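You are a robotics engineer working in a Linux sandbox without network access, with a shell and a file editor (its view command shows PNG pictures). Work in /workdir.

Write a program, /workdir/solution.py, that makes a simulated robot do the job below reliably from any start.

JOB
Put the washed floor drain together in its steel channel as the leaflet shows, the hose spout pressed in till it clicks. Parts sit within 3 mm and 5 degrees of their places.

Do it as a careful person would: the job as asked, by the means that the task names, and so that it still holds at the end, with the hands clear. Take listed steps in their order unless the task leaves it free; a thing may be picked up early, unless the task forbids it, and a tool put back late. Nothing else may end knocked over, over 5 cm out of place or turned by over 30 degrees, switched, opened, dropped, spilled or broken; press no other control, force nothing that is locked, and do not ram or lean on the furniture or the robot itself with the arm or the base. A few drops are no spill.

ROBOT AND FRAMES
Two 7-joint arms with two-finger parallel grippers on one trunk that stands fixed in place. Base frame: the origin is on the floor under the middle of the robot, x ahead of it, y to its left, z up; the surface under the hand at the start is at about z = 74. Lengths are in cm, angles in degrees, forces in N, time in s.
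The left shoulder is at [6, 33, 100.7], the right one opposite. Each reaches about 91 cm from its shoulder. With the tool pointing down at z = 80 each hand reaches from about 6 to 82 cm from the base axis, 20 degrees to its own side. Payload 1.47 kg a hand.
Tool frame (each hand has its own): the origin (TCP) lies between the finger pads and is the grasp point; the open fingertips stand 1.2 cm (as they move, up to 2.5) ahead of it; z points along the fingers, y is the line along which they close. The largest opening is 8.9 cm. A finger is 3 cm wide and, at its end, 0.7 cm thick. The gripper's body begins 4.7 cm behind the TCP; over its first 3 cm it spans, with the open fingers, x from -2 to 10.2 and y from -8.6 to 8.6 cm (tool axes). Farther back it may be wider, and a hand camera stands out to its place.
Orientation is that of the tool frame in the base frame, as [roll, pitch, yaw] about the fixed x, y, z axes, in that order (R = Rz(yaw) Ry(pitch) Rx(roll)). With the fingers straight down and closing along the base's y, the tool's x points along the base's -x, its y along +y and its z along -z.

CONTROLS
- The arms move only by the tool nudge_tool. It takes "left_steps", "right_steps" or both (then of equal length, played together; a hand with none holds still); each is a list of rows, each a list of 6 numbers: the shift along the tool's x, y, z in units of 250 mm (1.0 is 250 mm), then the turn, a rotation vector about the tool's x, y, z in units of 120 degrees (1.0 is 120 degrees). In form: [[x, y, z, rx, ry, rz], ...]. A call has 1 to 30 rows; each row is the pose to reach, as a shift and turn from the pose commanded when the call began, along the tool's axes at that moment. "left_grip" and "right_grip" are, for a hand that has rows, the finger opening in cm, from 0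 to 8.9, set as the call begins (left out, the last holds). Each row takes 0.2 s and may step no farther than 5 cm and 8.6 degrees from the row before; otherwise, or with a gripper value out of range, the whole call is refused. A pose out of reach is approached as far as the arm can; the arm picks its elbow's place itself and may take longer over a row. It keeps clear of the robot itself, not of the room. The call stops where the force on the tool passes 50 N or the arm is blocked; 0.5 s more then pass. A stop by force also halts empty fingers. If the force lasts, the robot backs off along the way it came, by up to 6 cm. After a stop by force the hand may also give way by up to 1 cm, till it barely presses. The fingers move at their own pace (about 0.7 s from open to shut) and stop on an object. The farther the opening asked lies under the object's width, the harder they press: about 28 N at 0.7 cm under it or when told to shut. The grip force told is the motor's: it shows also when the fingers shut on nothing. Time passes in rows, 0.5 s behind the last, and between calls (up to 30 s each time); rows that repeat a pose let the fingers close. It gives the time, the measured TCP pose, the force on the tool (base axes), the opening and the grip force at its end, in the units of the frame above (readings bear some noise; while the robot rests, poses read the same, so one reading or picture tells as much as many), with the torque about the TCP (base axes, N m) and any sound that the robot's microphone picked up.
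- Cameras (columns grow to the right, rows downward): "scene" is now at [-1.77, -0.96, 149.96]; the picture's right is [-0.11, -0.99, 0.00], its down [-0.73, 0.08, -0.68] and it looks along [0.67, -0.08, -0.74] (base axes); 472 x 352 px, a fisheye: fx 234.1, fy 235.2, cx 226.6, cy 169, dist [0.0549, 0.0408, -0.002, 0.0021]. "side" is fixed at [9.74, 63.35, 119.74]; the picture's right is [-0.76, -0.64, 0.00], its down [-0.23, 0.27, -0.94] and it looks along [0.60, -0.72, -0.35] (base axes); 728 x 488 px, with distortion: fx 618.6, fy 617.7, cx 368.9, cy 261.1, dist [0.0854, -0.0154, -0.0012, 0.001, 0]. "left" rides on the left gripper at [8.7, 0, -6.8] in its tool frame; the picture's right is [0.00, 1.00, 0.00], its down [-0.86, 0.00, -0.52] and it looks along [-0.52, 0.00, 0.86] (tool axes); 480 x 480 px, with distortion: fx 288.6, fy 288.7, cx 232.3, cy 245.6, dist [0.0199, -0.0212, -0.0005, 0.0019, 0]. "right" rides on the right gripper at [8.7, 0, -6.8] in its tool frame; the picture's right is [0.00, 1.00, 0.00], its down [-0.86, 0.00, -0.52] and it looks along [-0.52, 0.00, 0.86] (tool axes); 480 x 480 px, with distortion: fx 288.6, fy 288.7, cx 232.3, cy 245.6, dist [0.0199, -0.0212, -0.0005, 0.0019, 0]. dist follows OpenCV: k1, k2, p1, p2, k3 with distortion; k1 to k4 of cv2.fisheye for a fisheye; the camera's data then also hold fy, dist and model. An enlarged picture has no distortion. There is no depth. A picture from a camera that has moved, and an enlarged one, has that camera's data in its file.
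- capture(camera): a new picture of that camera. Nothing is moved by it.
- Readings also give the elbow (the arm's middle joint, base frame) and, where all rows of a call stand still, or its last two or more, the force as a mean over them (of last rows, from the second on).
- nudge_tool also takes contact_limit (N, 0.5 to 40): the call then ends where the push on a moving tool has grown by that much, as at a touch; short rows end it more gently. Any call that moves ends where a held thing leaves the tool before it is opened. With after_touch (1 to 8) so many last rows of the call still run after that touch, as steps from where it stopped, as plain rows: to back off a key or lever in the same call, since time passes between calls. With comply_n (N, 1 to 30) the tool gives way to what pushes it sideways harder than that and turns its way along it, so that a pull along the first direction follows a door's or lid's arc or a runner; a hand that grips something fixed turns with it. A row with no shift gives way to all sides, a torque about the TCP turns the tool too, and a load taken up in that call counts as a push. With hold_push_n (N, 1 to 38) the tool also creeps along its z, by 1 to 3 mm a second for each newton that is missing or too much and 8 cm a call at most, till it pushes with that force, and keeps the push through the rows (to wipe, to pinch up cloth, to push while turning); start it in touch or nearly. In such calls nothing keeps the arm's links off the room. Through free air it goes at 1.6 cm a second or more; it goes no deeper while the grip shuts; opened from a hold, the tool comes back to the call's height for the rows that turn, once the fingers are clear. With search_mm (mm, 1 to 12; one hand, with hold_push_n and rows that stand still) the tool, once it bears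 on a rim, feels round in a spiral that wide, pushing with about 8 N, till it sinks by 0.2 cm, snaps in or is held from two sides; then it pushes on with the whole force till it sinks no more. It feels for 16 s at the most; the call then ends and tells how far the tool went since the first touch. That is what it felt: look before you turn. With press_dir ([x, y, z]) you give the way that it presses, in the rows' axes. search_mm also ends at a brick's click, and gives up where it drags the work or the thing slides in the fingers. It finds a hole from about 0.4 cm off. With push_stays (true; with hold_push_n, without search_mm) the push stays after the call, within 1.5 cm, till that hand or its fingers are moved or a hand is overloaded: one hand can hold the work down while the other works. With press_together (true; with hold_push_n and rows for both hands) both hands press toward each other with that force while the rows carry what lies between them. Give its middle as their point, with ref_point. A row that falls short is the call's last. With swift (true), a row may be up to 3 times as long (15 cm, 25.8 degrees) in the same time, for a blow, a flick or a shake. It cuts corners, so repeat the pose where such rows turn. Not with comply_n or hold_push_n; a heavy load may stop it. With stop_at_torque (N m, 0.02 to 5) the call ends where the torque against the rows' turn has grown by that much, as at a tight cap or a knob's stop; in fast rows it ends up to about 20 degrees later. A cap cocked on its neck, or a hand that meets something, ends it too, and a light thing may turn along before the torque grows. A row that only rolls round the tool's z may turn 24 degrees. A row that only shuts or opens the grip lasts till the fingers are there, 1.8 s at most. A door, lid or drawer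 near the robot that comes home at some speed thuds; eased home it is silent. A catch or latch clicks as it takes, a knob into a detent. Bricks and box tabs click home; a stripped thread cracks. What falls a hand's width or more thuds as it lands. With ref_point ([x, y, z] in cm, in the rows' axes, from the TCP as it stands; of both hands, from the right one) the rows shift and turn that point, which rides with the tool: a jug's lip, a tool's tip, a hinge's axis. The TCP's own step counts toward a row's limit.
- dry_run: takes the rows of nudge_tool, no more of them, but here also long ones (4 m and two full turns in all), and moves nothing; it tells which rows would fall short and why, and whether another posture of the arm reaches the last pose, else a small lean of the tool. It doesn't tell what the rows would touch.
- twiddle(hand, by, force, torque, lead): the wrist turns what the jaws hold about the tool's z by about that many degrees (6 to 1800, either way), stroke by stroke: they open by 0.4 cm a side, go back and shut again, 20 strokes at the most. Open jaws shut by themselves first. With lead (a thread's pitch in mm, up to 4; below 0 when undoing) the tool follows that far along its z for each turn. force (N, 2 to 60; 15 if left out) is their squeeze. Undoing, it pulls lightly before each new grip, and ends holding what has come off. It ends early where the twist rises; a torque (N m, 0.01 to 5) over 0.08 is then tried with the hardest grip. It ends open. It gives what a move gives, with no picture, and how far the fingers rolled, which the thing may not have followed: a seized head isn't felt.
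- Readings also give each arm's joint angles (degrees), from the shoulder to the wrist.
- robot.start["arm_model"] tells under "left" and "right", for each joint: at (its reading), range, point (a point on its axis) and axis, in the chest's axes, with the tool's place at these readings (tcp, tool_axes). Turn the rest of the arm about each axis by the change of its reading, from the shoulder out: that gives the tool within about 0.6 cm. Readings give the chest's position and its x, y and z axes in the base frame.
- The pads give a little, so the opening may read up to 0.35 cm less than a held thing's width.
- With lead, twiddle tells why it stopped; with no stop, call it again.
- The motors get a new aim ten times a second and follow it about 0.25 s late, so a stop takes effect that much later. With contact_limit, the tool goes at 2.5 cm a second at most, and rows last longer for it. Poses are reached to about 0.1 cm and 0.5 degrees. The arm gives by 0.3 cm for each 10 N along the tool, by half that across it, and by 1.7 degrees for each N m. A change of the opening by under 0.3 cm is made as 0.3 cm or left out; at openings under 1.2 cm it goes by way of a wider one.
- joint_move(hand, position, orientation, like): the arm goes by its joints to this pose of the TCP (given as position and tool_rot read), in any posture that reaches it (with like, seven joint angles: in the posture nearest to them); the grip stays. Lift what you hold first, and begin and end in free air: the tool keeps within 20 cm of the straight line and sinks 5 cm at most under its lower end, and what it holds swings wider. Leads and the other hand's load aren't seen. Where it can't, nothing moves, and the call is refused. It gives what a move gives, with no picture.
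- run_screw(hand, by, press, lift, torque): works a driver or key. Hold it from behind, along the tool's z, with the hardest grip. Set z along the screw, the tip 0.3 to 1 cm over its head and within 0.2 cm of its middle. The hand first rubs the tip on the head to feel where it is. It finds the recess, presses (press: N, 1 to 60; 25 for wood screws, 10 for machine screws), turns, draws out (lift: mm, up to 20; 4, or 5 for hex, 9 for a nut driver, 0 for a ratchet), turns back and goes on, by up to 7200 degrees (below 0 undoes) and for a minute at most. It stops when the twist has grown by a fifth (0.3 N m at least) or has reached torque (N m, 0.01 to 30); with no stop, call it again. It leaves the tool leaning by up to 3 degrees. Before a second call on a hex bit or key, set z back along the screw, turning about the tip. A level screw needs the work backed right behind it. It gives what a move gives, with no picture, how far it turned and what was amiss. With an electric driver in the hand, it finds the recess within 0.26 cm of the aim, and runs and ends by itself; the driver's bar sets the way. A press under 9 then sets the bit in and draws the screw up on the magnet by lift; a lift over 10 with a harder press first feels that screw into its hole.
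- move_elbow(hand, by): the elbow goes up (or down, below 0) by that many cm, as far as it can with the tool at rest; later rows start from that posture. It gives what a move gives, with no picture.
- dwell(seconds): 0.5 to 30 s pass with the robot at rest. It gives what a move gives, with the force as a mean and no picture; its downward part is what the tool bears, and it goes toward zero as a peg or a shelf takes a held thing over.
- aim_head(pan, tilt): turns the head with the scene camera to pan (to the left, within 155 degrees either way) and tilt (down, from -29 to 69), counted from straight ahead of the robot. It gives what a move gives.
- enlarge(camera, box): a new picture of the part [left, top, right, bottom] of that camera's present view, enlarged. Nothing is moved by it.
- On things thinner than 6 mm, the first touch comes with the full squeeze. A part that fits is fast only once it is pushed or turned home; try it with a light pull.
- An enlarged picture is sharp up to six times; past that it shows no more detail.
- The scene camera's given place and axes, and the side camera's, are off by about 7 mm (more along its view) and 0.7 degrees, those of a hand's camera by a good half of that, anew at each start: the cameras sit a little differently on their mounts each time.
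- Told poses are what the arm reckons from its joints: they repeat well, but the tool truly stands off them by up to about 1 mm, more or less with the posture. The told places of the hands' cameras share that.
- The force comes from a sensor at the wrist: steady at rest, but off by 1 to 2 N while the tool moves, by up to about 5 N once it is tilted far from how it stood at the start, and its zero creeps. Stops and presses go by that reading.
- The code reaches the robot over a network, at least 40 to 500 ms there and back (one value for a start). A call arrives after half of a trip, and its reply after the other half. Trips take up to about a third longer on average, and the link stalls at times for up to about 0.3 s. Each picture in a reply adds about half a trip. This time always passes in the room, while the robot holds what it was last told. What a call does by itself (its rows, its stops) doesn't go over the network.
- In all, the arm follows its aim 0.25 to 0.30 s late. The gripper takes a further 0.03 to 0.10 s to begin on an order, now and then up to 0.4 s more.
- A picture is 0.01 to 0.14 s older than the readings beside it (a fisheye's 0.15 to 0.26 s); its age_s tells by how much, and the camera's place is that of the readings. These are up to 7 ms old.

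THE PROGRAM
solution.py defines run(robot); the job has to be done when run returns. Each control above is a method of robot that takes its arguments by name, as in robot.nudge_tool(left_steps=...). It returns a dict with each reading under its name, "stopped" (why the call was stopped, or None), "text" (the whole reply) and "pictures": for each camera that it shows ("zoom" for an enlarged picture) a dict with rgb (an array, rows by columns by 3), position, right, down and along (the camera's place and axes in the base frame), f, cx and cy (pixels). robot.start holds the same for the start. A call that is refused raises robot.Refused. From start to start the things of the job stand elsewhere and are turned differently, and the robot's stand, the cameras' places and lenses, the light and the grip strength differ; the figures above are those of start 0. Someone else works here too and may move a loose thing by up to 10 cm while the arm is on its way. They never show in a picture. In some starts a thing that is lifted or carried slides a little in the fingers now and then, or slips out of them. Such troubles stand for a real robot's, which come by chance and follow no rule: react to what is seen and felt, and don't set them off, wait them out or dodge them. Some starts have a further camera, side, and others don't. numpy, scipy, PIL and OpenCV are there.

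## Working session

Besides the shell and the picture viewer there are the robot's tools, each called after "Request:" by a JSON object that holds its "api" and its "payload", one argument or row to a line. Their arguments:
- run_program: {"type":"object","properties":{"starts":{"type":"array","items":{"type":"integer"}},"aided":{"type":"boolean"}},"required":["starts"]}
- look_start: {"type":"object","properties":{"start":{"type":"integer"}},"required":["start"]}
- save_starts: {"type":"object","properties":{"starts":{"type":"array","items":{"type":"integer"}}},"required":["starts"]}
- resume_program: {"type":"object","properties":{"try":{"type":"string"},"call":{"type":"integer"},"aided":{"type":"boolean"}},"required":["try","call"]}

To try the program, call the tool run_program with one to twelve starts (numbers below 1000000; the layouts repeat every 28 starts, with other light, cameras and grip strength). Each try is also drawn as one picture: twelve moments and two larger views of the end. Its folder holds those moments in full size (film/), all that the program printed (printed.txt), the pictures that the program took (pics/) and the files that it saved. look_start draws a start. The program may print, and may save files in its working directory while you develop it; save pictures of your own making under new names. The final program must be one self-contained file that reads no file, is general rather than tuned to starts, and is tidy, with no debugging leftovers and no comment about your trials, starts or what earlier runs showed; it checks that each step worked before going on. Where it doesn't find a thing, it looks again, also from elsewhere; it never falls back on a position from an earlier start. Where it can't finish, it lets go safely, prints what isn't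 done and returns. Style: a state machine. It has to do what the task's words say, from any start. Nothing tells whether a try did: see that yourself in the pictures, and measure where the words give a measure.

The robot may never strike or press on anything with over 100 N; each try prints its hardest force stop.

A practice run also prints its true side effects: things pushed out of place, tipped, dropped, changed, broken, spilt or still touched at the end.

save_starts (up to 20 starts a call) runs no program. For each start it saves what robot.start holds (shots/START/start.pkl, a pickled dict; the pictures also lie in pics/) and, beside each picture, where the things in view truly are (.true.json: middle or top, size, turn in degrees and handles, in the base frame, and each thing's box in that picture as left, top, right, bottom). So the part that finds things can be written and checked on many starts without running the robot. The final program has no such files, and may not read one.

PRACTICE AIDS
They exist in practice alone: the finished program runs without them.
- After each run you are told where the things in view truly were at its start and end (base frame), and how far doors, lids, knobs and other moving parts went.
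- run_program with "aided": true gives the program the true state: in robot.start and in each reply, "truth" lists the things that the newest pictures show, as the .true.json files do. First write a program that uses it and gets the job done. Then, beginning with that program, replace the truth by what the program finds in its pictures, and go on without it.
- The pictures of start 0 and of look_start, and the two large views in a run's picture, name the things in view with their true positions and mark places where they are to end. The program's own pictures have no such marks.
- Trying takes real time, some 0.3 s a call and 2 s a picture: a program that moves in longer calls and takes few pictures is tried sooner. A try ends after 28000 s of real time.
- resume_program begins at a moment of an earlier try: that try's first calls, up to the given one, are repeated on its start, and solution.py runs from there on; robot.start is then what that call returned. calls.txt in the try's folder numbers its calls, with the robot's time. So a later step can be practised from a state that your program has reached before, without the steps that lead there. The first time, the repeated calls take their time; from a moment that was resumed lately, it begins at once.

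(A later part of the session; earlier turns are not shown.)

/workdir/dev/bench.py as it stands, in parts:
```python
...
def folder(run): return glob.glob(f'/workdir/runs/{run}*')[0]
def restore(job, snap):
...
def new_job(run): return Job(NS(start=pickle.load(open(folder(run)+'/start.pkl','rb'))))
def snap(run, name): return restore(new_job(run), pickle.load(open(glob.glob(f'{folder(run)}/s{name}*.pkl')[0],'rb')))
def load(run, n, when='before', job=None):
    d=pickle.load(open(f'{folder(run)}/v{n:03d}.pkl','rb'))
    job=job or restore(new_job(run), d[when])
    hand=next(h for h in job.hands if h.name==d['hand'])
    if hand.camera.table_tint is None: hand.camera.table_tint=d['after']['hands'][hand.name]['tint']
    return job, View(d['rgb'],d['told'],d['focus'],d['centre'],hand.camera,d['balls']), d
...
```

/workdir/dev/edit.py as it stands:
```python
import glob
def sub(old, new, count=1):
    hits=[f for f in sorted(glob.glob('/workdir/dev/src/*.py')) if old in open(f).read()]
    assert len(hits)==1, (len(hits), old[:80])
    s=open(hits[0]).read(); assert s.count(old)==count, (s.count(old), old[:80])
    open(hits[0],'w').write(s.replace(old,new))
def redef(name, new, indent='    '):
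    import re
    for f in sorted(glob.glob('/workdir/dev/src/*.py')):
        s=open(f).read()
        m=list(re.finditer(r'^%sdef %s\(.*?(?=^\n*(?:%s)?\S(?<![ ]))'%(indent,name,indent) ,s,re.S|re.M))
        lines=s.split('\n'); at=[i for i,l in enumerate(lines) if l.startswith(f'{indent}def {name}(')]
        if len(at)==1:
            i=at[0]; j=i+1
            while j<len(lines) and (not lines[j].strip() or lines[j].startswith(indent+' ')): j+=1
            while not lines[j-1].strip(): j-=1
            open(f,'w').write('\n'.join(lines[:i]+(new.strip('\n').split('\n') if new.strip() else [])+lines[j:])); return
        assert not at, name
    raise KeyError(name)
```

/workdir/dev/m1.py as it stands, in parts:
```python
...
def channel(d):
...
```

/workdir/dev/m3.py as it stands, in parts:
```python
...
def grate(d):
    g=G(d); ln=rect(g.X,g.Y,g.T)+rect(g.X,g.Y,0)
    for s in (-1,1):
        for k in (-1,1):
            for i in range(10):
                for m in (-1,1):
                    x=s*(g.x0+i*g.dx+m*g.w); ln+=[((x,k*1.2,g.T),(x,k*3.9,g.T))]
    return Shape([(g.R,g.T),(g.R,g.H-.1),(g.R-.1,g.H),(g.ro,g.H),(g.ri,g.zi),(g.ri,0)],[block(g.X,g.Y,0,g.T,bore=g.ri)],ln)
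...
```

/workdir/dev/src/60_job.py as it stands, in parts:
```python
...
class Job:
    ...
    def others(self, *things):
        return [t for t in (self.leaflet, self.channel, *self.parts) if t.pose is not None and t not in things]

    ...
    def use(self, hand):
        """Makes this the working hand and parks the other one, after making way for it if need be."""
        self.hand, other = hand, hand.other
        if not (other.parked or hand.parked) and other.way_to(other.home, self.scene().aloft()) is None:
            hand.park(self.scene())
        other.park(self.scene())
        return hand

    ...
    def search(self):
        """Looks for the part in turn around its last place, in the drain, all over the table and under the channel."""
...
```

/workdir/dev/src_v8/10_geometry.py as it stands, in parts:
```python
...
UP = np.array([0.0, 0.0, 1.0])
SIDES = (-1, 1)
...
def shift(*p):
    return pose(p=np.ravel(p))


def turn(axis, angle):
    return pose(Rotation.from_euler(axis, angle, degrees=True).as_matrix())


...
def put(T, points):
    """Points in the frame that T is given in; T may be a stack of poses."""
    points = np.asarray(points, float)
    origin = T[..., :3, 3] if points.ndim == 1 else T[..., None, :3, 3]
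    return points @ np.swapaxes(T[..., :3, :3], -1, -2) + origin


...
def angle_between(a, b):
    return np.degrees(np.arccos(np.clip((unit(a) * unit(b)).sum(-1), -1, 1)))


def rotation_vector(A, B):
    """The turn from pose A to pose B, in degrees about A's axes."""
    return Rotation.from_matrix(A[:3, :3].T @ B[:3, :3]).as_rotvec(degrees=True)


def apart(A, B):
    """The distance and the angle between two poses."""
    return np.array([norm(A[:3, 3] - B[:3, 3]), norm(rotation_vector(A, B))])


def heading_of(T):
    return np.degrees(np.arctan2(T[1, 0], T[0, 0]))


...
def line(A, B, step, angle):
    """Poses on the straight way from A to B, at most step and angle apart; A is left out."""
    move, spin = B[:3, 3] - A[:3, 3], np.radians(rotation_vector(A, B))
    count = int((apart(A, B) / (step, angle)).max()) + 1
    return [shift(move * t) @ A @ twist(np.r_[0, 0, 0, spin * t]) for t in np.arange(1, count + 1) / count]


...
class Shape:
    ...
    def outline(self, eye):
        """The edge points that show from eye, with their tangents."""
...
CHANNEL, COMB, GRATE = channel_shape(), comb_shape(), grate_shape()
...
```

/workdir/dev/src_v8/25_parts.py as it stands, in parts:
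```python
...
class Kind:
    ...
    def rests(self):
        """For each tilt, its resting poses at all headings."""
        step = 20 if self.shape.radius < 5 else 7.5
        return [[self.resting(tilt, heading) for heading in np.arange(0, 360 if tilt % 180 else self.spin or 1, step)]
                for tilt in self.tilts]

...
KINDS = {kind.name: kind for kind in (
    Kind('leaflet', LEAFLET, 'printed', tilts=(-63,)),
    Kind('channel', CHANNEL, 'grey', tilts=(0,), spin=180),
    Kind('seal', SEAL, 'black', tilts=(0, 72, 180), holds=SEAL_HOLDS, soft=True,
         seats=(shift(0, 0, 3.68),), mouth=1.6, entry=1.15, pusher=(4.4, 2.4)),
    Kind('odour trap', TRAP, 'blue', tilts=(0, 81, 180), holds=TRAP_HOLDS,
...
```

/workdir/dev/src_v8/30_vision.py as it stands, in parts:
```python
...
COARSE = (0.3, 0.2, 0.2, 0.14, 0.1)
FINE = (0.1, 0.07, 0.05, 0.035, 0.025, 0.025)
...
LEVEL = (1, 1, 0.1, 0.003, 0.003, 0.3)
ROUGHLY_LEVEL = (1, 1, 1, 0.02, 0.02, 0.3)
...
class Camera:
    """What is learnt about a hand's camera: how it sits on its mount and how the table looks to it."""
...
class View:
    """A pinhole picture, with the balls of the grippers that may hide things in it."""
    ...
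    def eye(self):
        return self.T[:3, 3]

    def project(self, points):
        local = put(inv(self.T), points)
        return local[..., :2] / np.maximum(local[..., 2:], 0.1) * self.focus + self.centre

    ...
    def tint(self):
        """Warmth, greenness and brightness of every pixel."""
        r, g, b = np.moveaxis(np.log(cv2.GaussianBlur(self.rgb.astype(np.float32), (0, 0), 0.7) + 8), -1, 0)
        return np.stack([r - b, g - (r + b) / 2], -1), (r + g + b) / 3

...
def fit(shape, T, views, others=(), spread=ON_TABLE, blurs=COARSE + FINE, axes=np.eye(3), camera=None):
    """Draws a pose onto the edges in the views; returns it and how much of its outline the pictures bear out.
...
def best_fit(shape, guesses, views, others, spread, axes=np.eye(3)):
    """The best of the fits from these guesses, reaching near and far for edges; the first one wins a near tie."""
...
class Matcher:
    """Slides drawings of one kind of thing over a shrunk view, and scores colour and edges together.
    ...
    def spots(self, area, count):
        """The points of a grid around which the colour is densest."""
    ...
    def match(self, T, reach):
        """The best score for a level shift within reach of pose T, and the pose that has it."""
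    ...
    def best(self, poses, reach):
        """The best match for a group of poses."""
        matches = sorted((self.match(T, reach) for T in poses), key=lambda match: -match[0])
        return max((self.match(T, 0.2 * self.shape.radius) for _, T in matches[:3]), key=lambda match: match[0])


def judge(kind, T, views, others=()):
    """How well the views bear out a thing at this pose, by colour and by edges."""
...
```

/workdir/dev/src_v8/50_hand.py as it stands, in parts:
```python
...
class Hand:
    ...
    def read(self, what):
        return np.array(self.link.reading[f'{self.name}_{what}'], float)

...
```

View /tmp/a.png

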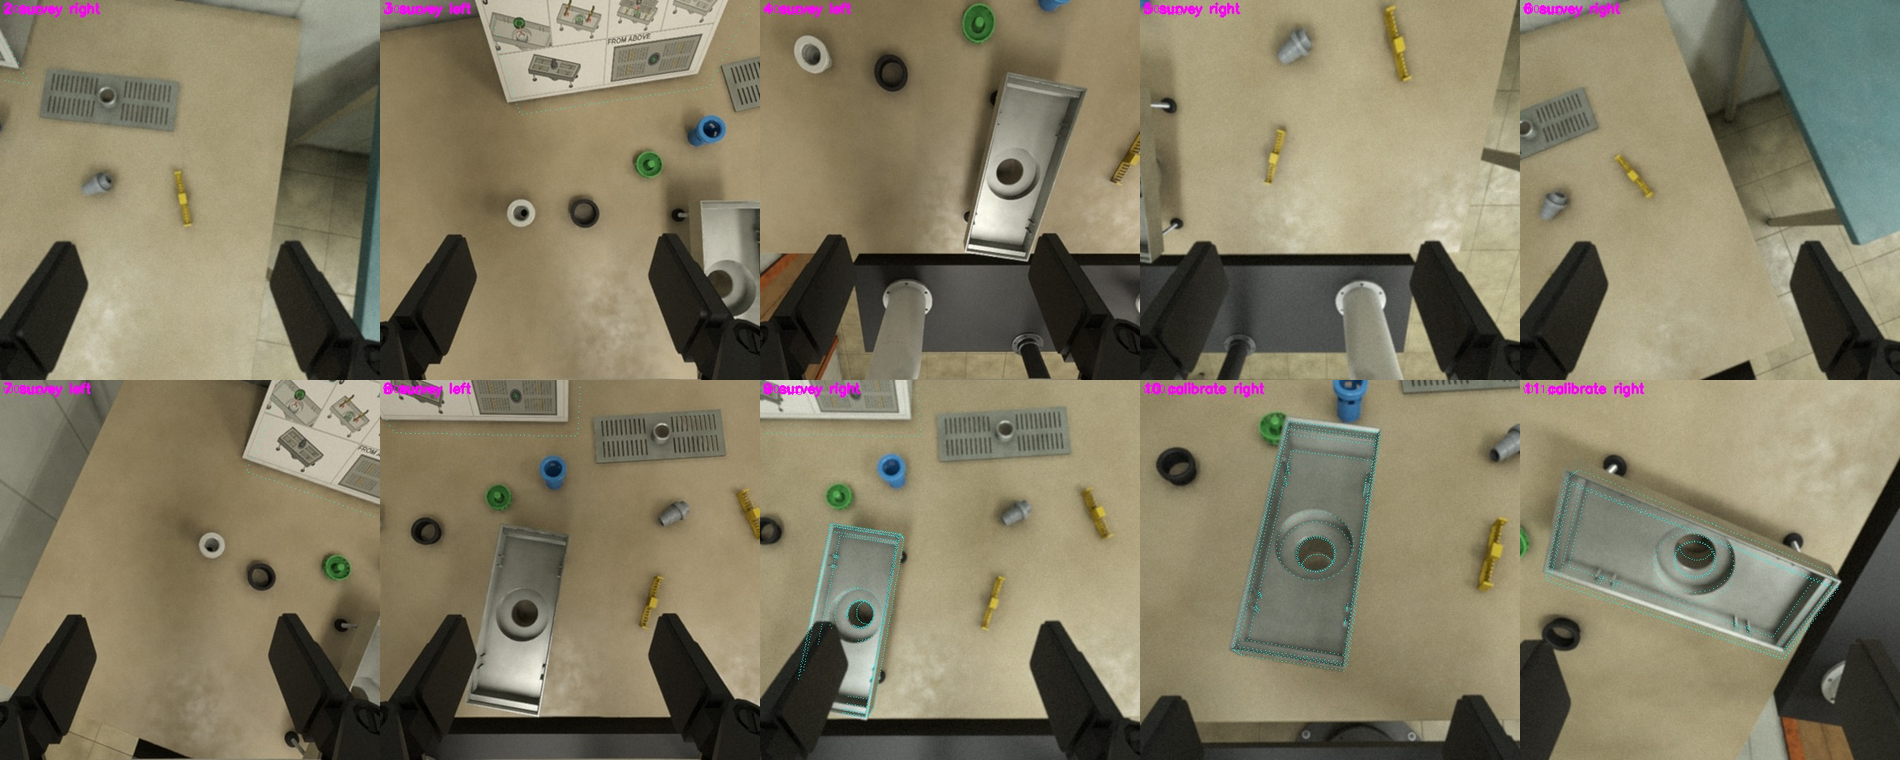

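```bash
cd /workdir; cat > /tmp/t51.py <<'E'
exec(open('/workdir/dev/bench.py').read())
run=sys.argv[1]
N=len(glob.glob(folder(run)+'/v*.pkl'))
ds=[pickle.load(open(f'{folder(run)}/v{n:03d}.pkl','rb')) for n in range(N)]
last=snap(run, sorted(f for f in glob.glob(folder(run)+'/s*_take_stock.pkl'))[0].split('/s')[-1][:-4])
C=last.channel.pose; print('channel',C[:3,3],heading_of(C))
for hand in last.hands:
    cal=[n for n,d in enumerate(ds) if d['hand']==hand.name and d['state']=='calibrate']
    cam=Camera(hand.camera.mount.copy(),hand.camera.table_tint)
    views=[View(ds[n]['rgb'],ds[n]['told'],ds[n]['focus'],ds[n]['centre'],cam,ds[n]['balls']) for n in cal]
    print(hand.name, cam.mount[:3,3], rotation_vector(np.eye(4),cam.mount), hand.bias)
    for n,v in zip(cal,views):
        T,s=best_fit(CHANNEL,[shift(-hand.bias)@C],[v],[],ROUGHLY_LEVEL)
        tool=v.told@inv(hand.lens_pose)
        q=next(x for k,x in ds[n]['before']['hands'].items() if k==hand.name)['q']
        print(n,'eye',v.eye,'head %.0f lean %.0f'%(heading_of(tool),angle_between(tool[:3,2],-UP)),'fit',T[:3,3],rotation_vector(C,T),'%.2f'%s, q.round())
    more=[n for n,d in enumerate(ds) if d['hand']==hand.name and d['state'] in('review','recover','check') ][:14]
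    vs=[View(ds[n]['rgb'],shift(-hand.bias)@ds[n]['told'],ds[n]['focus'],ds[n]['centre'],cam,ds[n]['balls']) for n in more if not ds[n]['before']['hands'][hand.name]['load']]
    for n,v in zip(more,vs):
        T,s=best_fit(CHANNEL,[shift(-hand.bias)@C],[v],[],ROUGHLY_LEVEL)
        tool=v.told@inv(hand.lens_pose)
        q=next(x for k,x in ds[n]['before']['hands'].items() if k==hand.name)['q']
        print(n,'eye',v.eye,'head %.0f lean %.0f'%(heading_of(tool),angle_between(tool[:3,2],-UP)),'fit',T[:3,3],rotation_vector(C,T),'%.2f'%s,q.round())
    T,s=fit(CHANNEL,shift(-hand.bias)@C,views+vs,[],(1,1,1,.005,.005,.3),COARSE+FINE,camera=cam)
    print(' all:',T[:3,3],heading_of(T),s,cam.mount[:3,3], rotation_vector(np.eye(4),cam.mount))
E
python /tmp/t51.py 067_start55;  python /tmp/t51.py 067_start83
```

```text
channel [41.26 11.39 73.99] 169.18607806091168
left [0.01 0.32 0.14] [-0.02  0.36 -0.07] [ 0.12 -0.29  0.05]
15 eye [ 39.89  28.2  115.15] head -90 lean 45 fit [41.13 11.63 73.91] [0.09 0.02 1.52] 0.54 [   0.  -22.  -19.  133.   36.   84. -115.]
16 eye [ 22.58   5.19 115.3 ] head -165 lean 0 fit [41.14 11.61 74.01] [0.29 0.21 1.53] 0.53 [  23.  -25.   18.  120.    8.   84. -126.]
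17 eye [ 56.94   5.18 115.22] head -15 lean 0 fit [41.18 11.65 74.  ] [0.   0.42 1.48] 0.52 [ 7.  5. 25. 92. -2. 83. 17.]
18 eye [ 48.51  25.09 115.3 ] head 60 lean 0 fit [41.09 11.72 73.94] [-0.15 -0.19  1.42] 0.55 [  0. -14.  19. 111.   4.  82.  78.]
19 eye [ 30.71  -6.11 115.  ] head 60 lean 45 fit [41.2  11.67 73.98] [-0.46  0.33  1.37] 0.52 [ 51.  25.  32.  80. -40. 115. 141.]
32 eye [43.89  1.45 99.46] head -75 lean 0 fit [41.13 11.65 74.02] [-0.06  0.16  1.49] 0.48 [  6.  -6.  27. 130.   3.  56. -44.]
33 eye [50.37 16.87 99.5 ] head 30 lean 0 fit [41.05 11.66 74.01] [-0.17  0.05  1.49] 0.51 [ -2.  -7.  30. 131.   4.  56.  55.]
35 eye [46.5   2.46 98.1 ] head -60 lean 0 fit [41.11 11.66 74.01] [-0.12  0.14  1.51] 0.47 [  7.  -4.  25. 130.   2.  53. -29.]
36 eye [48.69 19.17 98.09] head 45 lean 0 fit [41.06 11.66 74.01] [-0.15  0.05  1.46] 0.51 [  1.  -7.  27. 133.   4.  53.  70.]
38 eye [46.52  2.52 98.11] head -60 lean 0 fit [41.13 11.64 74.03] [-0.01  0.11  1.52] 0.47 [ 10.  -4.  22. 130.   2.  53. -29.]
39 eye [48.61 19.05 98.07] head 45 lean 0 fit [41.06 11.67 74.01] [-0.18  0.04  1.43] 0.52 [  4.  -7.  24. 133.   3.  53.  71.]
50 eye [50.17 17.05 99.8 ] head 30 lean 0 fit [41.07 11.68 74.02] [-0.2   0.15  1.51] 0.49 [  8.  -7.  20. 131.   3.  56.  57.]
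51 eye [43.84  1.56 99.78] head -75 lean 0 fit [41.12 11.63 74.04] [0.03 0.08 1.52] 0.47 [ 16.  -6.  17. 130.   2.  56. -44.]
56 eye [ 55.32   3.63 111.75] head -30 lean 0 fit [41.13 11.66 74.01] [0.09 0.13 1.38] 0.51 [ 21.   2.  10. 101.  -0.  77.   1.]
57 eye [ 45.4   26.05 112.21] head 75 lean 15 fit [41.03 11.75 73.98] [-0.27 -0.17  1.47] 0.54 [  9. -16.   5. 116.  17.  80.  86.]
69 eye [ 51.7   11.78 100.55] head -0 lean 0 fit [41.09 11.69 74.01] [-0.16  0.21  1.5 ] 0.49 [ 10.  -6.  19. 128.   2.  57.  28.]
70 eye [ 38.45   1.6  100.55] head -105 lean 0 fit [41.13 11.58 74.05] [0.08 0.11 1.51] 0.50 [ 19.  -8.  15. 131.   2.  57. -73.]
81 eye [ 51.4    8.42 101.85] head -15 lean 0 fit [41.12 11.67 74.01] [-0.07  0.28  1.46] 0.47 [ 27.  -6.   4. 126.   0.  59.  15.]
82 eye [ 36.02   1.97 101.79] head -120 lean 0 fit [41.11 11.58 74.05] [0.11 0.09 1.5 ] 0.49 [ 34.  -9.   1. 130.  -0.  60. -85.]
 all: [41.09 11.65 73.91] 170.5033824418314 0.49257076973750424 [0.05 0.22 0.24] [-0.14  0.31  0.11]
right [0.47 0.06 0.75] [-0.44 -0.3   1.47] [0. 0. 0.]
10 eye [ 21.79   9.39 114.53] head -0 lean 45 fit [41.24 11.43 74.19] [-0.02  0.32  0.2 ] 0.47 [ 37. -13.  51. 123. -38.  68. 102.]
11 eye [ 43.76  -7.48 114.69] head -75 lean 0 fit [41.2  11.42 73.99] [-0.08 -0.05  0.04] 0.49 [ 16.   3.  28.  94.  -2.  83. 120.]
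12 eye [ 40.2   27.26 114.72] head 90 lean 0 fit [41.41 11.48 74.15] [-0.1   0.62 -0.02] 0.49 [ 37.  40.  44.  47. -27. 100. -22.]
13 eye [ 57.18   9.37 114.73] head -0 lean 1 fit [41.33 11.34 73.97] [0.32 0.85 0.04] 0.48 [ 27.  33.  31.  56. -17.  95.  53.]
14 eye [ 56.15  -6.07 110.98] head 135 lean 55 fit [41.13 11.39 73.86] [ 0.44 -0.3   0.37] 0.49 [  -6.   44.   27.   64.   30.  102. -117.]
107 eye [ 42.74  15.26 100.96] head 15 lean 0 fit [41.19 11.25 74.22] [0.2  0.24 0.11] 0.52 [ 40.  16.  21. 100.  -7.  64.  48.]
108 eye [ 28.13  21.54 101.47] head 120 lean 15 fit [41.43 11.57 74.29] [-0.55  0.7   0.22] 0.48 [ 38.  21.  33.  90. -23.  82. -44.]
109 eye [ 42.16  27.03 111.28] head 90 lean 0 fit [41.38 11.49 74.05] [ 0.17  0.71 -0.07] 0.43 [ 41.  37.  28.  54. -16.  92. -27.]
110 eye [ 45.18  -2.92 112.  ] head -75 lean 15 fit [40.91 11.39 73.94] [ 0.09 -0.09  0.14] 0.47 [ 34.   6.   7.  93.  13.  74. 113.]
 all: [41.24 11.4  73.9 ] 169.57193212963716 0.4092249860645837 [ 0.33 -0.31  0.94] [-0.94 -0.11  1.12]
channel [40.98 11.48 73.96] 169.9354077689197
left [ 0.2   0.06 -0.25] [ 0.28 -0.13  0.16] [ 0.02 -0.05 -0.06]
15 eye [ 39.17  31.76 113.13] head -90 lean 45 fit [40.94 11.5  74.  ] [0.07 0.02 0.44] 0.55 [  -6.  -18.  -19.  133.   35.   86. -122.]
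16 eye [ 22.79  10.07 113.15] head -165 lean 0 fit [40.98 11.54 74.02] [0.06 0.2  0.62] 0.51 [  20.  -31.   14.  129.    8.   81. -133.]
17 eye [ 55.88   9.65 113.2 ] head -15 lean 0 fit [40.95 11.54 73.99] [0.02 0.19 0.53] 0.59 [ -5.  -3.  30. 104.   2.  78.  10.]
18 eye [ 48.32  29.06 113.23] head 59 lean 0 fit [40.94 11.55 74.  ] [-0.02 -0.04  0.47] 0.58 [-18. -19.  29. 118.   9.  79.  68.]
19 eye [ 35.19  -2.66 113.15] head 75 lean 45 fit [40.98 11.51 74.04] [-0.05  0.35  0.5 ] 0.55 [ 61.  26.   8.  78. -30. 112. 142.]
32 eye [43.46  1.03 99.53] head -75 lean 0 fit [40.94 11.53 74.03] [-0.08  0.02  0.54] 0.49 [ 15.  -6.  18. 130.   2.  56. -44.]
33 eye [51.33 14.13 99.7 ] head 15 lean 0 fit [40.95 11.5  74.04] [0.11 0.12 0.52] 0.52 [  9.  -6.  20. 130.   3.  56.  42.]
35 eye [45.99  2.1  98.27] head -60 lean 0 fit [40.95 11.52 74.01] [-0.05  0.02  0.51] 0.52 [ 15.  -4.  18. 131.   1.  53. -28.]
36 eye [48.19 18.57 98.82] head 45 lean 15 fit [40.91 11.51 74.02] [0.07 0.01 0.54] 0.56 [  8.  -6.  16. 127.  17.  65.  61.]
38 eye [45.92  2.07 98.35] head -60 lean 1 fit [40.96 11.52 74.01] [-0.05 -0.02  0.54] 0.49 [ 16.  -5.  17. 131.   2.  53. -29.]
39 eye [48.27 18.59 98.6 ] head 45 lean 15 fit [40.91 11.53 74.01] [0.04 0.02 0.53] 0.54 [  9.  -6.  15. 128.  18.  65.  60.]
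52 eye [51.31 13.61 99.78] head 15 lean 0 fit [40.95 11.53 74.01] [0.05 0.08 0.54] 0.51 [ 16.  -6.  14. 130.   2.  56.  44.]
53 eye [40.49  0.37 99.84] head -90 lean 0 fit [40.95 11.49 74.04] [-0.    0.04  0.55] 0.49 [ 23.  -7.  11. 131.   1.  56. -57.]
60 eye [ 60.64   5.89 118.58] head -15 lean 0 fit [40.99 11.48 74.09] [0.2  0.17 0.48] 0.50 [28. 11.  0. 79. -0. 90. 13.]
61 eye [ 36.85  -4.2  111.91] head -105 lean 0 fit [40.96 11.49 74.04] [0.18 0.11 0.53] 0.52 [ 32.  -8.   8. 112.   1.  76. -65.]
73 eye [ 35.73   1.81 100.7 ] head 60 lean 45 fit [40.97 11.49 74.09] [0.21 0.15 0.54] 0.49 [ 76.  18. -11. 112. -32.  81. 139.]
74 eye [ 51.21   8.53 100.78] head -15 lean 0 fit [40.95 11.5  74.01] [0.06 0.1  0.53] 0.50 [ 52.  -6. -20. 128.  -3.  58.  18.]
85 eye [ 51.31   8.36 102.06] head -15 lean 0 fit [40.95 11.5  74.03] [0.02 0.02 0.54] 0.50 [ 45.  -6. -14. 126.  -2.  60.  17.]
86 eye [ 35.38   2.21 102.05] head -120 lean 0 fit [40.96 11.52 74.03] [-0.04  0.07  0.57] 0.53 [ 51. -10. -16. 130.  -3.  60. -83.]
 all: [40.95 11.52 74.06] 170.36340618032966 0.5160025502914496 [ 0.2   0.11 -0.27] [ 0.33 -0.15  0.27]
right [-0.55  0.22 -0.28] [ 0.1 -0.1  0.4] [0. 0. 0.]
10 eye [ 22.35  10.25 113.03] head 15 lean 45 fit [40.99 11.51 73.92] [0.09 0.18 0.03] 0.54 [ 45. -20.  38. 136. -40.  48.  92.]
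11 eye [ 48.5   -0.29 113.29] head -60 lean 0 fit [40.95 11.47 73.89] [ 0.2  -0.12  0.02] 0.57 [ 28.  15.  22.  83.  -6.  83. 111.]
12 eye [ 42.08  25.87 115.7 ] head 75 lean 10 fit [41.01 11.52 74.  ] [-0.1   0.13 -0.04] 0.58 [ 34.  25.  29.  73. -10.  76. -14.]
13 eye [ 24.33  22.35 113.31] head 150 lean 0 fit [40.99 11.5  73.97] [-0.13  0.07  0.01] 0.55 [ 48.  22.  20.  74.  -8.  85. -82.]
14 eye [ 51.49   1.48 113.05] head 135 lean 45 fit [40.95 11.46 73.94] [ 0.29 -0.17  0.06] 0.57 [   8.   35.   19.   70.   31.   94. -113.]
109 eye [ 42.57  16.34 101.9 ] head 15 lean 0 fit [40.96 11.41 73.98] [ 0.03  0.14 -0.04] 0.57 [ 36.  17.  26. 101.  -8.  64.  49.]
110 eye [ 24.52  20.18 101.92] head 135 lean 0 fit [41.01 11.48 74.01] [-0.17 -0.01 -0.04] 0.56 [ 25.  18.  42. 103. -13.  65. -64.]
111 eye [ 40.7   27.3  111.91] head 90 lean 0 fit [41.02 11.49 73.91] [0.02 0.4  0.01] 0.51 [ 39.  37.  30.  56. -17.  91. -27.]
112 eye [ 45.68  -3.2  112.45] head -75 lean 15 fit [40.84 11.45 73.91] [ 0.35 -0.16  0.06] 0.56 [ 33.   6.   9.  95.  13.  73. 114.]
124 eye [ 28.69  16.94 111.21] head 165 lean 0 fit [41.   11.7  73.95] [-0.65 -0.33  0.02] 0.38 [  34.   22.   30.   79.  -11.   82. -101.]
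125 eye [ 42.59  -1.53 111.09] head 90 lean 45 fit [41.04 11.56 73.95] [ 0.09 -0.13  0.18] 0.42 [   8.  -11.   16.  133.   59.   53. -102.]
 all: [40.98 11.49 73.97] 170.2268632764838 0.5038258453804741 [-0.6   0.14 -0.3 ] [-0.03 -0.01  0.08]
```

```bash
cd /workdir; cat > /tmp/t52.py <<'E'
exec(open('/workdir/dev/bench.py').read())
import re,os
for f in sorted(glob.glob('/workdir/runs/0[2-6]*/log.txt')):
    run=f.split('/')[-2]
    if run<'027': continue
    txt=open(f).read()
    m=re.search(r'^SEAT grate.*?(?=^[A-Z])',txt,re.S|re.M)
    if not m: continue
    blk=m.group(0)
    vs=[int(x) for x in re.findall(r'^    v(\d+)',blk,re.M)]
    tries=len(re.findall(r' L4.5 ',blk)); hard=len(re.findall(r' L11 ',blk))
    if not tries: continue
    out=[]
    try:
        for n in vs:
            job,v,d=load(run,n,'after')
            h=next(h for h in job.hands if h.name==d['hand'])
            if not h.load: continue
            C=job.channel.pose; others=job.others(job.channel)
            npts=len(v.outline(CHANNEL,C,others)[0])
            T,s=best_fit(CHANNEL,[C],[v],others,LEVEL)
            L=inv(C)@T
            out.append('n%d s%.2f [%.2f %.2f] %.2f'%(npts,s,L[0,3],L[1,3],heading_of(L)))
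            ang=heading_of(inv(C)@h.pose)
            if len(out)==2: break
        print(run,'tries',tries,hard,'tool %.0f'%ang,' | '.join(out),flush=True)
    except Exception as e: print(run,'err',repr(e)[:80])
E
python /tmp/t52.py
```

```text
027_start28 tries 1 0 tool -180 n0 s0.00 [0.00 0.00] 0.00 | n85 s0.65 [-0.01 0.04] 0.03
027_start29 tries 1 0 tool -151 n0 s0.00 [0.00 -0.00] 0.00 | n89 s0.71 [0.00 -0.01] 0.30
027_start30 tries 1 0 tool 105 n0 s0.00 [-0.00 0.00] -0.00 | n52 s0.57 [-0.00 -0.00] 0.41
027_start32 tries 1 0 tool 45 n116 s0.54 [0.10 -0.11] -0.25 | n124 s0.63 [0.00 0.08] -0.30
029_start31 tries 1 0 tool -90 n244 s0.46 [0.01 0.02] 0.17 | n195 s0.50 [-0.06 0.02] 0.17
029_start33 tries 1 0 tool -105 n0 s0.00 [0.00 0.00] 0.00 | n114 s0.65 [-0.00 0.06] 0.06
029_start34 tries 1 0 tool -164 n10 s0.00 [0.00 0.00] -0.00 | n77 s0.70 [-0.00 0.03] 0.10
029_start35 tries 1 0 tool -105 n115 s0.31 [-0.00 0.22] 1.25 | n107 s0.63 [0.00 -0.02] 0.16
029_start36 tries 1 0 tool -45 n4 s0.00 [0.00 0.00] -0.00 | n109 s0.76 [0.00 0.21] -0.06
029_start39 tries 1 0 tool -91 n163 s0.59 [0.00 0.02] 0.09 | n137 s0.61 [-0.08 0.06] 0.02
029_start40 tries 1 0 tool -91 n0 s0.00 [0.00 0.00] 0.00 | n100 s0.67 [-0.00 0.10] 0.06
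029_start41 tries 1 0 tool -150 n78 s0.68 [0.00 -0.01] 0.01 | n106 s0.59 [0.19 -0.01] 0.03
029_start57 tries 1 0 tool -150 n0 s0.00 [0.00 -0.00] 0.00 | n70 s0.72 [0.00 -0.00] -0.00
029_start58 tries 1 0 tool 120 n0 s0.00 [0.00 0.00] 0.00 | n75 s0.70 [0.00 -0.01] 0.45
029_start60 tries 1 0 tool -45 n239 s0.46 [0.22 0.08] -0.62 | n224 s0.57 [0.17 0.04] -0.02
030_start56 tries 1 0 tool -151 n4 s0.00 [0.00 0.00] 0.00 | n103 s0.74 [-0.00 0.04] 0.04
031_start64 tries 2 1 tool 106 n146 s0.58 [-0.02 -0.01] 0.08 | n126 s0.50 [0.01 0.02] 0.05
033_start67 tries 1 0 tool -90 n235 s0.64 [0.19 0.54] 0.22 | n201 s0.42 [-0.04 0.12] 0.92
039_start19 tries 1 0 tool -45 n0 s0.00 [0.00 0.00] 0.00 | n117 s0.72 [0.00 0.12] 0.02
039_start22 tries 1 0 tool -0 n8 s0.00 [0.00 -0.00] 0.00 | n52 s0.71 [0.05 0.04] 0.19
041_start17 tries 1 0 tool 60 n253 s0.60 [0.02 -0.04] -0.06 | n214 s0.56 [0.00 0.00] -0.09
041_start42 tries 1 0 tool 76 n121 s0.70 [0.21 -0.12] -0.04 | n115 s0.67 [0.00 -0.23] 0.58
041_start43 tries 1 0 tool 46 n241 s0.65 [-0.13 -0.09] 0.24 | n217 s0.58 [0.08 -0.10] 0.36
041_start44 tries 1 0 tool -75 n121 s0.60 [0.24 0.08] -0.19 | n102 s0.57 [0.00 0.07] -0.32
041_start46 tries 1 0 tool -120 n273 s0.60 [0.05 -0.02] -0.21 | n225 s0.55 [0.00 -0.04] -0.20
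041_start47 tries 1 0 tool -30 n0 s0.00 [0.00 0.00] 0.00 | n109 s0.69 [-0.00 0.06] -0.16
041_start48 tries 1 0 tool 61 n246 s0.60 [0.01 -0.09] 0.16 | n215 s0.57 [0.00 -0.03] 0.01
041_start49 tries 1 0 tool 15 n14 s0.58 [-0.04 0.06] 0.00 | n39 s0.69 [-0.07 -0.02] 0.30
041_start50 tries 1 0 tool -0 n12 s0.75 [0.02 -0.04] 0.00 | n51 s0.70 [0.06 0.01] -0.54
041_start51 tries 1 0 tool 75 n28 s0.74 [-0.00 0.01] 0.15 | n110 s0.75 [0.00 -0.12] 0.06
041_start52 tries 1 0 tool -60 n221 s0.45 [-0.02 0.03] 0.25 | n132 s0.63 [0.11 -0.00] 0.19
041_start53 tries 1 0 tool -75 n119 s0.70 [-0.03 0.02] 0.09 | n101 s0.73 [0.00 0.01] 0.08
045_start47 tries 1 0 tool -75 n243 s0.32 [0.02 0.06] 0.13 | n188 s0.44 [-0.33 0.02] 0.08
046_start47 tries 1 1 tool -75 n247 s0.45 [0.05 -0.12] 0.15 | n186 s0.44 [-0.46 0.03] 0.08
047_start47 tries 1 0 tool -45 n115 s0.54 [0.50 0.39] 0.73 | n91 s0.41 [-0.00 -0.07] -0.59
067_start55 tries 5 5 tool -75 n168 s0.42 [0.16 -0.04] -1.99 | n134 s0.66 [-0.26 -0.12] -1.39
067_start73 tries 1 0 tool 75 n271 s0.66 [0.02 -0.02] -0.32 | n220 s0.68 [0.11 -0.01] -0.33
067_start74 tries 1 0 tool -90 n253 s0.64 [0.11 -0.01] 0.09 | n203 s0.68 [0.07 -0.03] 0.09
067_start77 tries 1 0 tool 15 n11 s0.00 [0.00 0.00] 0.00 | n86 s0.59 [0.02 0.01] -0.14
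067_start78 tries 1 0 tool -0 n12 s0.68 [-0.03 0.04] 0.00 | n41 s0.69 [0.05 0.02] -0.58
067_start79 tries 1 0 tool 76 n0 s0.00 [0.00 0.00] 0.00 | n112 s0.76 [0.00 -0.14] 0.23
067_start80 tries 1 0 tool -60 n173 s0.50 [0.04 0.01] 0.11 | n151 s0.68 [0.03 0.01] 0.09
067_start81 tries 1 0 tool -76 n148 s0.54 [-0.16 0.03] 0.28 | n103 s0.75 [-0.00 0.20] 0.21
067_start82 tries 1 0 tool -75 n183 s0.63 [-0.08 0.02] -0.54 | n155 s0.63 [-0.05 0.01] -0.55
067_start83 tries 1 0 tool -74 n245 s0.64 [-0.05 -0.02] -0.60 | n149 s0.67 [-0.03 -0.03] -0.60
067_start84 tries 1 0 tool -165 n0 s0.00 [0.00 0.00] -0.00 | n81 s0.70 [-0.00 -0.06] -0.14
067_start85 tries 1 0 tool -151 n0 s0.00 [-0.00 0.00] -0.00 | n63 s0.68 [0.02 0.02] -0.31
```

```bash
cd /workdir; cat > /tmp/t53.py <<'E'
exec(open('/workdir/dev/bench.py').read())
import re,os
def V(d,cam,bias): return View(d['rgb'],shift(bias-d['before']['hands'][d['hand']]['bias'])@d['told'],d['focus'],d['centre'],cam,d['balls'])
def one(run):
    txt=open(folder(run)+'/log.txt').read()
    blk=re.search(r'^SEAT grate.*?(?=^[A-Z])',txt,re.S|re.M); cal=re.findall(r'^CALIBRATE.*?(?=^[A-Z])',txt,re.S|re.M)
    if not blk or not cal: return
    D=lambda n: pickle.load(open(f'{folder(run)}/v{int(n):03d}.pkl','rb'))
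    cds=[D(n) for n in re.findall(r'^    v(\d+)',cal[-1],re.M)]
    sds=[D(n) for n in re.findall(r'^    v(\d+)',blk.group(0),re.M)]
    job=restore(new_job(run),cds[-1]['after']); C=job.channel.pose; others=job.others(job.channel)
    holder=[d for d in sds if d['before']['hands'][d['hand']]['load']]
    if len(holder)<2: return
    free=[d for d in sds if d['hand']!=holder[0]['hand']][-2:]
    cams={h.name:Camera(h.camera.mount.copy(),h.camera.table_tint) for h in job.hands}
    views={h.name:[V(d,cams[h.name],np.zeros(3)) for d in cds if d['hand']==h.name] for h in job.hands}
    sp=(1,1,1,.005,.005,.3); Ts={};S={}
    for h in job.hands:
        Ts[h.name],S[h.name]=fit(CHANNEL,shift(-h.bias)@C,views[h.name],others,sp,COARSE+FINE,camera=cams[h.name])
    def test():
        b={k:Ts['right'][:3,3]-Ts[k][:3,3] for k in Ts}
        j=restore(new_job(run),free[-1]['after']); o=j.others(j.channel)
        T,_=best_fit(CHANNEL,[j.channel.pose],[V(d,cams[d['hand']],b[d['hand']]) for d in free],o,LEVEL)
        j=restore(new_job(run),holder[1]['after']); o=j.others(j.channel)
        v=V(holder[1],cams[holder[1]['hand']],b[holder[1]['hand']])
        T2,s=best_fit(CHANNEL,[T,j.channel.pose],[v],o,(.05,1,.05,.003,.003,.3),T[:3,:3])
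        L=inv(T)@T2
        return np.r_[L[1,3],heading_of(L),norm(b['left'])]
    a=test(); dh=heading_of(inv(Ts['left'])@Ts['right']); roll0=[rotation_vector(np.eye(4),c.mount)[2] for c in cams.values()]
    for k,s in (('left',.5),('right',-.5)):
        Ts[k],S[k+'2']=fit(CHANNEL,Ts[k]@turn('z',s*dh),views[k],others,sp[:5]+(1e-4,),COARSE+FINE,camera=cams[k])
    b=test()
    print(run,'dh %.2f'%dh,'before',a,'after',b,np.array(list(S.values())),np.array(roll0),np.array([rotation_vector(np.eye(4),c.mount)[2] for c in cams.values()]),flush=True)
    return np.r_[dh,a,b]
from multiprocessing import Pool
runs=[f.split('/')[-2] for f in sorted(glob.glob('/workdir/runs/0[2-6]*/log.txt')) if f.split('/')[-2][:3] in('027','029','039','041','067')]
R=np.array([r for r in Pool(2).map(one,runs,1) if r is not None]); print(np.sqrt((R**2).mean(0)), np.median(np.abs(R),0))
E
time python /tmp/t53.py
```

```text
027_start28 dh -0.05 before [0.06 0.07 0.05] after [0.06 0.1  0.06] [0.51 0.49 0.51 0.49] [ 0.01 -0.43] [ 0.03 -0.45]
027_start29 dh 0.53 before [-0.01  0.36  0.11] after [-0.02 -0.14  0.13] [0.53 0.53 0.53 0.53] [ 0.49 -0.3 ] [ 0.28 -0.09]
027_start30 dh -0.29 before [-0.01  0.38  0.13] after [0.   0.61 0.13] [0.56 0.58 0.56 0.58] [-0.19 -0.37] [-0.08 -0.5 ]
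027_start32 dh -0.21 before [ 0.09 -0.24  0.13] after [ 0.1  -0.04  0.13] [0.52 0.52 0.52 0.52] [-0.79  0.11] [-0.7   0.03]
029_start31 dh 0.15 before [0.02 0.16 0.09] after [0.03 0.03 0.09] [0.54 0.5  0.54 0.5 ] [-0.15  0.06] [-0.21  0.11]
029_start33 dh 0.04 before [0.05 0.05 0.04] after [0.06 0.02 0.04] [0.55 0.55 0.55 0.55] [-0.07 -0.5 ] [-0.09 -0.48]
029_start34 dh -0.62 before [0.02 0.01 0.21] after [0.03 0.54 0.2 ] [0.55 0.56 0.55 0.55] [0.15 0.72] [0.38 0.46]
029_start35 dh -0.01 before [-0.02  0.13  0.05] after [-0.02  0.14  0.05] [0.55 0.52 0.55 0.53] [ 0.04 -0.1 ] [ 0.04 -0.11]
029_start36 dh -0.15 before [ 0.2  -0.04  0.1 ] after [0.18 0.07 0.1 ] [0.47 0.54 0.47 0.54] [-0.01  0.38] [0.06 0.32]
029_start39 dh -0.18 before [ 0.07 -0.07  0.07] after [0.06 0.09 0.08] [0.55 0.55 0.55 0.55] [-0.22  0.22] [-0.14  0.13]
029_start40 dh 0.13 before [0.11 0.18 0.24] after [0.12 0.05 0.25] [0.45 0.52 0.45 0.52] [0.65 0.75] [0.61 0.8 ]
029_start41 dh 0.08 before [-0.01 -0.02  0.12] after [-0.01 -0.09  0.12] [0.54 0.53 0.54 0.53] [0.29 0.37] [0.26 0.4 ]
029_start57 dh -0.16 before [-0.02 -0.02  0.06] after [-0.02  0.17  0.06] [0.53 0.54 0.53 0.54] [-0.27 -0.2 ] [-0.21 -0.26]
029_start58 dh 0.44 before [0.04 0.16 0.08] after [ 0.04 -0.2   0.07] [0.54 0.57 0.54 0.57] [ 0.61 -0.01] [0.44 0.18]
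029_start60 dh 0.18 before [0.04 0.02 0.05] after [ 0.03 -0.13  0.04] [0.55 0.52 0.55 0.52] [0.37 0.14] [0.29 0.21]
039_start19 dh 0.32 before [0.1  0.12 0.03] after [ 0.12 -0.16  0.01] [0.52 0.5  0.52 0.5 ] [ 0.11 -0.05] [-0.02  0.08]
039_start22 dh -0.06 before [0.04 0.15 0.07] after [0.04 0.24 0.07] [0.52 0.55 0.52 0.55] [0.14 0.4 ] [0.17 0.38]
041_start17 dh -0.05 before [-0.01 -0.05  0.09] after [-0.01 -0.02  0.09] [0.54 0.55 0.54 0.55] [-0.3  -0.51] [-0.28 -0.53]
041_start42 dh 0.23 before [-0.24  0.67  0.11] after [-0.28 -0.13  0.11] [0.55 0.51 0.55 0.51] [0.55 0.69] [0.46 0.79]
041_start43 dh 0.25 before [-0.09  0.38  0.08] after [-0.1   0.16  0.08] [0.52 0.51 0.52 0.51] [-0.25 -0.18] [-0.35 -0.09]
041_start44 dh -0.47 before [0.15 0.12 0.06] after [ 0.05 -0.06  0.04] [0.47 0.49 0.47 0.49] [-0.03  1.  ] [0.15 0.78]
041_start46 dh -0.33 before [-0.03 -0.24  0.16] after [-0.03  0.01  0.16] [0.55 0.52 0.55 0.51] [-0.53 -0.03] [-0.4  -0.17]
041_start47 dh 0.08 before [ 0.06 -0.11  0.38] after [ 0.04 -0.18  0.39] [0.48 0.51 0.48 0.51] [0.33 0.21] [0.3  0.24]
041_start48 dh 0.07 before [-0.04  0.03  0.12] after [-0.05 -0.02  0.13] [0.5  0.55 0.5  0.55] [ 0.1 -0. ] [0.08 0.02]
041_start49 dh 0.03 before [-0.03  0.24  0.08] after [-0.03  0.21  0.08] [0.55 0.56 0.56 0.56] [-0.06  0.45] [-0.07  0.46]
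041_start50 dh -0.65 before [ 0.01 -0.57  0.09] after [-0.    0.03  0.08] [0.55 0.55 0.54 0.55] [-0.27  0.35] [-0.01  0.07]
041_start51 dh 0.21 before [-0.13  0.09  0.17] after [-0.14 -0.08  0.16] [0.56 0.54 0.56 0.54] [-0.33 -0.11] [-0.41 -0.02]
041_start52 dh 0.32 before [-0.01  0.23  0.1 ] after [ 0.   -0.02  0.11] [0.51 0.52 0.51 0.52] [-0.04 -0.23] [-0.18 -0.09]
041_start53 dh 0.20 before [0.   0.13 0.02] after [ 0.01 -0.05  0.02] [0.55 0.55 0.55 0.55] [ 0.08 -0.12] [ 0.01 -0.04]
067_start55 dh -2.03 before [-0.23 -1.83  0.34] after [-0.29 -0.25  0.32] [0.53 0.46 0.51 0.43] [-0.21  1.76] [0.53 1.08]
067_start73 dh -0.31 before [-0.02 -0.31  0.11] after [-0.02 -0.04  0.12] [0.54 0.57 0.54 0.57] [-0.08 -0.01] [ 0.04 -0.14]
067_start74 dh 0.06 before [-0.03  0.08  0.18] after [-0.03  0.02  0.18] [0.55 0.52 0.55 0.52] [0.79 0.71] [0.77 0.74]
067_start77 dh 0.19 before [-0.03 -0.44  0.08] after [-0.14 -0.36  0.08] [0.49 0.54 0.49 0.54] [0.61 0.1 ] [0.53 0.17]
067_start78 dh -0.52 before [ 0.03 -0.62  0.11] after [ 0.01 -0.12  0.11] [0.55 0.53 0.55 0.53] [-0.68  0.27] [-0.48  0.04]
067_start79 dh 0.05 before [-0.14  0.22  0.17] after [-0.14  0.17  0.17] [0.48 0.57 0.48 0.56] [-0.06  0.18] [-0.08  0.19]
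067_start80 dh -0.01 before [0.01 0.1  0.15] after [0.02 0.11 0.15] [0.5  0.54 0.5  0.54] [ 0.36 -0.24] [ 0.37 -0.25]
067_start81 dh 0.19 before [0.19 0.2  0.16] after [0.19 0.03 0.16] [0.5  0.51 0.5  0.51] [-0.17 -0.47] [-0.25 -0.39]
067_start82 dh -0.62 before [ 0.02 -0.62  0.09] after [ 0.   -0.06  0.09] [0.52 0.56 0.52 0.56] [-0.27  0.47] [-0.02  0.21]
067_start83 dh -0.63 before [-0.02 -0.66  0.08] after [-0.02 -0.11  0.09] [0.55 0.56 0.55 0.55] [0.13 0.43] [0.37 0.16]
067_start84 dh -0.14 before [-0.05 -0.11  0.11] after [-0.04  0.02  0.1 ] [0.52 0.48 0.52 0.48] [-0.17  0.68] [-0.12  0.63]
067_start85 dh 0.29 before [-0.01  0.16  0.15] after [-0.   -0.11  0.16] [0.54 0.53 0.55 0.53] [-0.04 -0.52] [-0.15 -0.42]
[0.44 0.09 0.4  0.14 0.1  0.18 0.14] [0.19 0.03 0.16 0.1  0.03 0.1  0.1 ]
real	2m22.781s
user	4m33.590s
sys	0m9.076s
```

```bash
cd /workdir; cat > /tmp/ed.py <<'E'
exec(open('/workdir/dev/edit.py').read())
redef('calibrate', '''
    def calibrate(self):
        """Learns how each camera sits on its mount, so that both hands agree on the channel's place and heading."""
        hands, others = (self.hand, self.hand.other), self.others(self.channel)
        views, poses = zip(*(self.view_channel(self.use(hand)) for hand in hands))
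        middle = line(*poses, np.inf, np.inf)[0]
        if (apart(*poses) < (0.6, 3)).all():
            skew = heading_of(inv(poses[0]) @ poses[1]) / 2
            poses = [fit(CHANNEL, T @ turn('z', -side * skew), seen, others, STANDING + (1e-4,), camera=hand.camera)[0]
                     for hand, seen, T, side in zip(hands, views, poses, SIDES)]
            hands[1].bias = hands[1].bias + poses[0][:3, 3] - poses[1][:3, 3]
''')
E
cat > /tmp/t54.py <<'E'
exec(open('/workdir/dev/bench.py').read())
job,v,d=load('067_start55',4); 
job2,v8,d8=load('067_start55',8)
out=[]
for w in (v,v8):
    m=Matcher(w,KINDS['channel'],np.array([62,w.eye[1],74]),job.others())
    out.append(cv2.resize((m.maps[...,0]*255).astype(np.uint8),(480,480)))
    grid=np.arange(-45,45,.5); area=np.array([62,w.eye[1],74])+np.stack(np.meshgrid(grid,grid,5.3),-1)[:,:,0]
    sp=m.spots(area,6); print(sp)
    for s in sp: 
        sc,T=m.best(shift(*s[:2],74)@KINDS['channel'].rests[0],0.5*CHANNEL.radius); print('  ',sc,T[:3,3],heading_of(T))
    T=shift(41,11.5,74)@turn('z',-10); print('true',m.match(T,2)[0], judge(KINDS['channel'],best_fit(CHANNEL,[T],[w],[],ROUGHLY_LEVEL)[0],[w]))
    t,l=w.tint(); p=w.project(put(T,[(5,0,7.45),(-7,0,7.45),(11,0,7.45)])).astype(int); print([t[y,x]-w.camera.table_tint for x,y in p], w.camera.table_tint)
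cv2.imwrite('/tmp/a.png',np.hstack(out))
E
python /tmp/t54.py; for f in runs/0[2-6]*/log.txt; do n=$(grep -c "^SURVEY" $f); [ $n -gt 1 ] && echo -n "$(dirname $f | cut -d/ -f2):$n "; done
```

```text
[[ 17.    15.69  79.3 ]
 [ 17.   -14.31  79.3 ]
 [ 60.5   45.19  79.3 ]]
   0.5677675008773804 [18.45 21.94 74.  ] 89.99999999999999
   0.43332380056381226 [ 17.74 -12.25  74.  ] 75.0
   0.1628285050392151 [60.49 46.08 74.  ] 37.5
true 1.6739267110824585 2.2323389458121867
[array([-0.27, -0.04], dtype=float32), array([-0.31, -0.05], dtype=float32), array([-0.26, -0.03], dtype=float32)] [0.38 0.09]
[[ 34.5  13.5  79.3]
 [ 77.  -15.   79.3]
 [ 27.5 -23.5  79.3]
 [ 83.5  28.   79.3]]
   1.4078518152236938 [41.21 11.93 74.  ] 172.5
   0.7065565586090088 [73.62 -9.88 74.  ] 97.5
   0.19530007243156433 [ 34.39 -24.3   74.  ] 67.5
   0.1288604438304901 [81.99 24.19 74.  ] 89.99999999999999
true 1.4204696416854858 1.9805033375138215
[array([-0.25, -0.03], dtype=float32), array([-0.31, -0.05], dtype=float32), array([-0.23, -0.01], dtype=float32)] [0.38 0.09]
021_start6:2 022_start8:4 024_start37:2 041_start43:3 062_start15:3 064_start43:3 067_start55:5 067_start74:3 067_start83:5 
```

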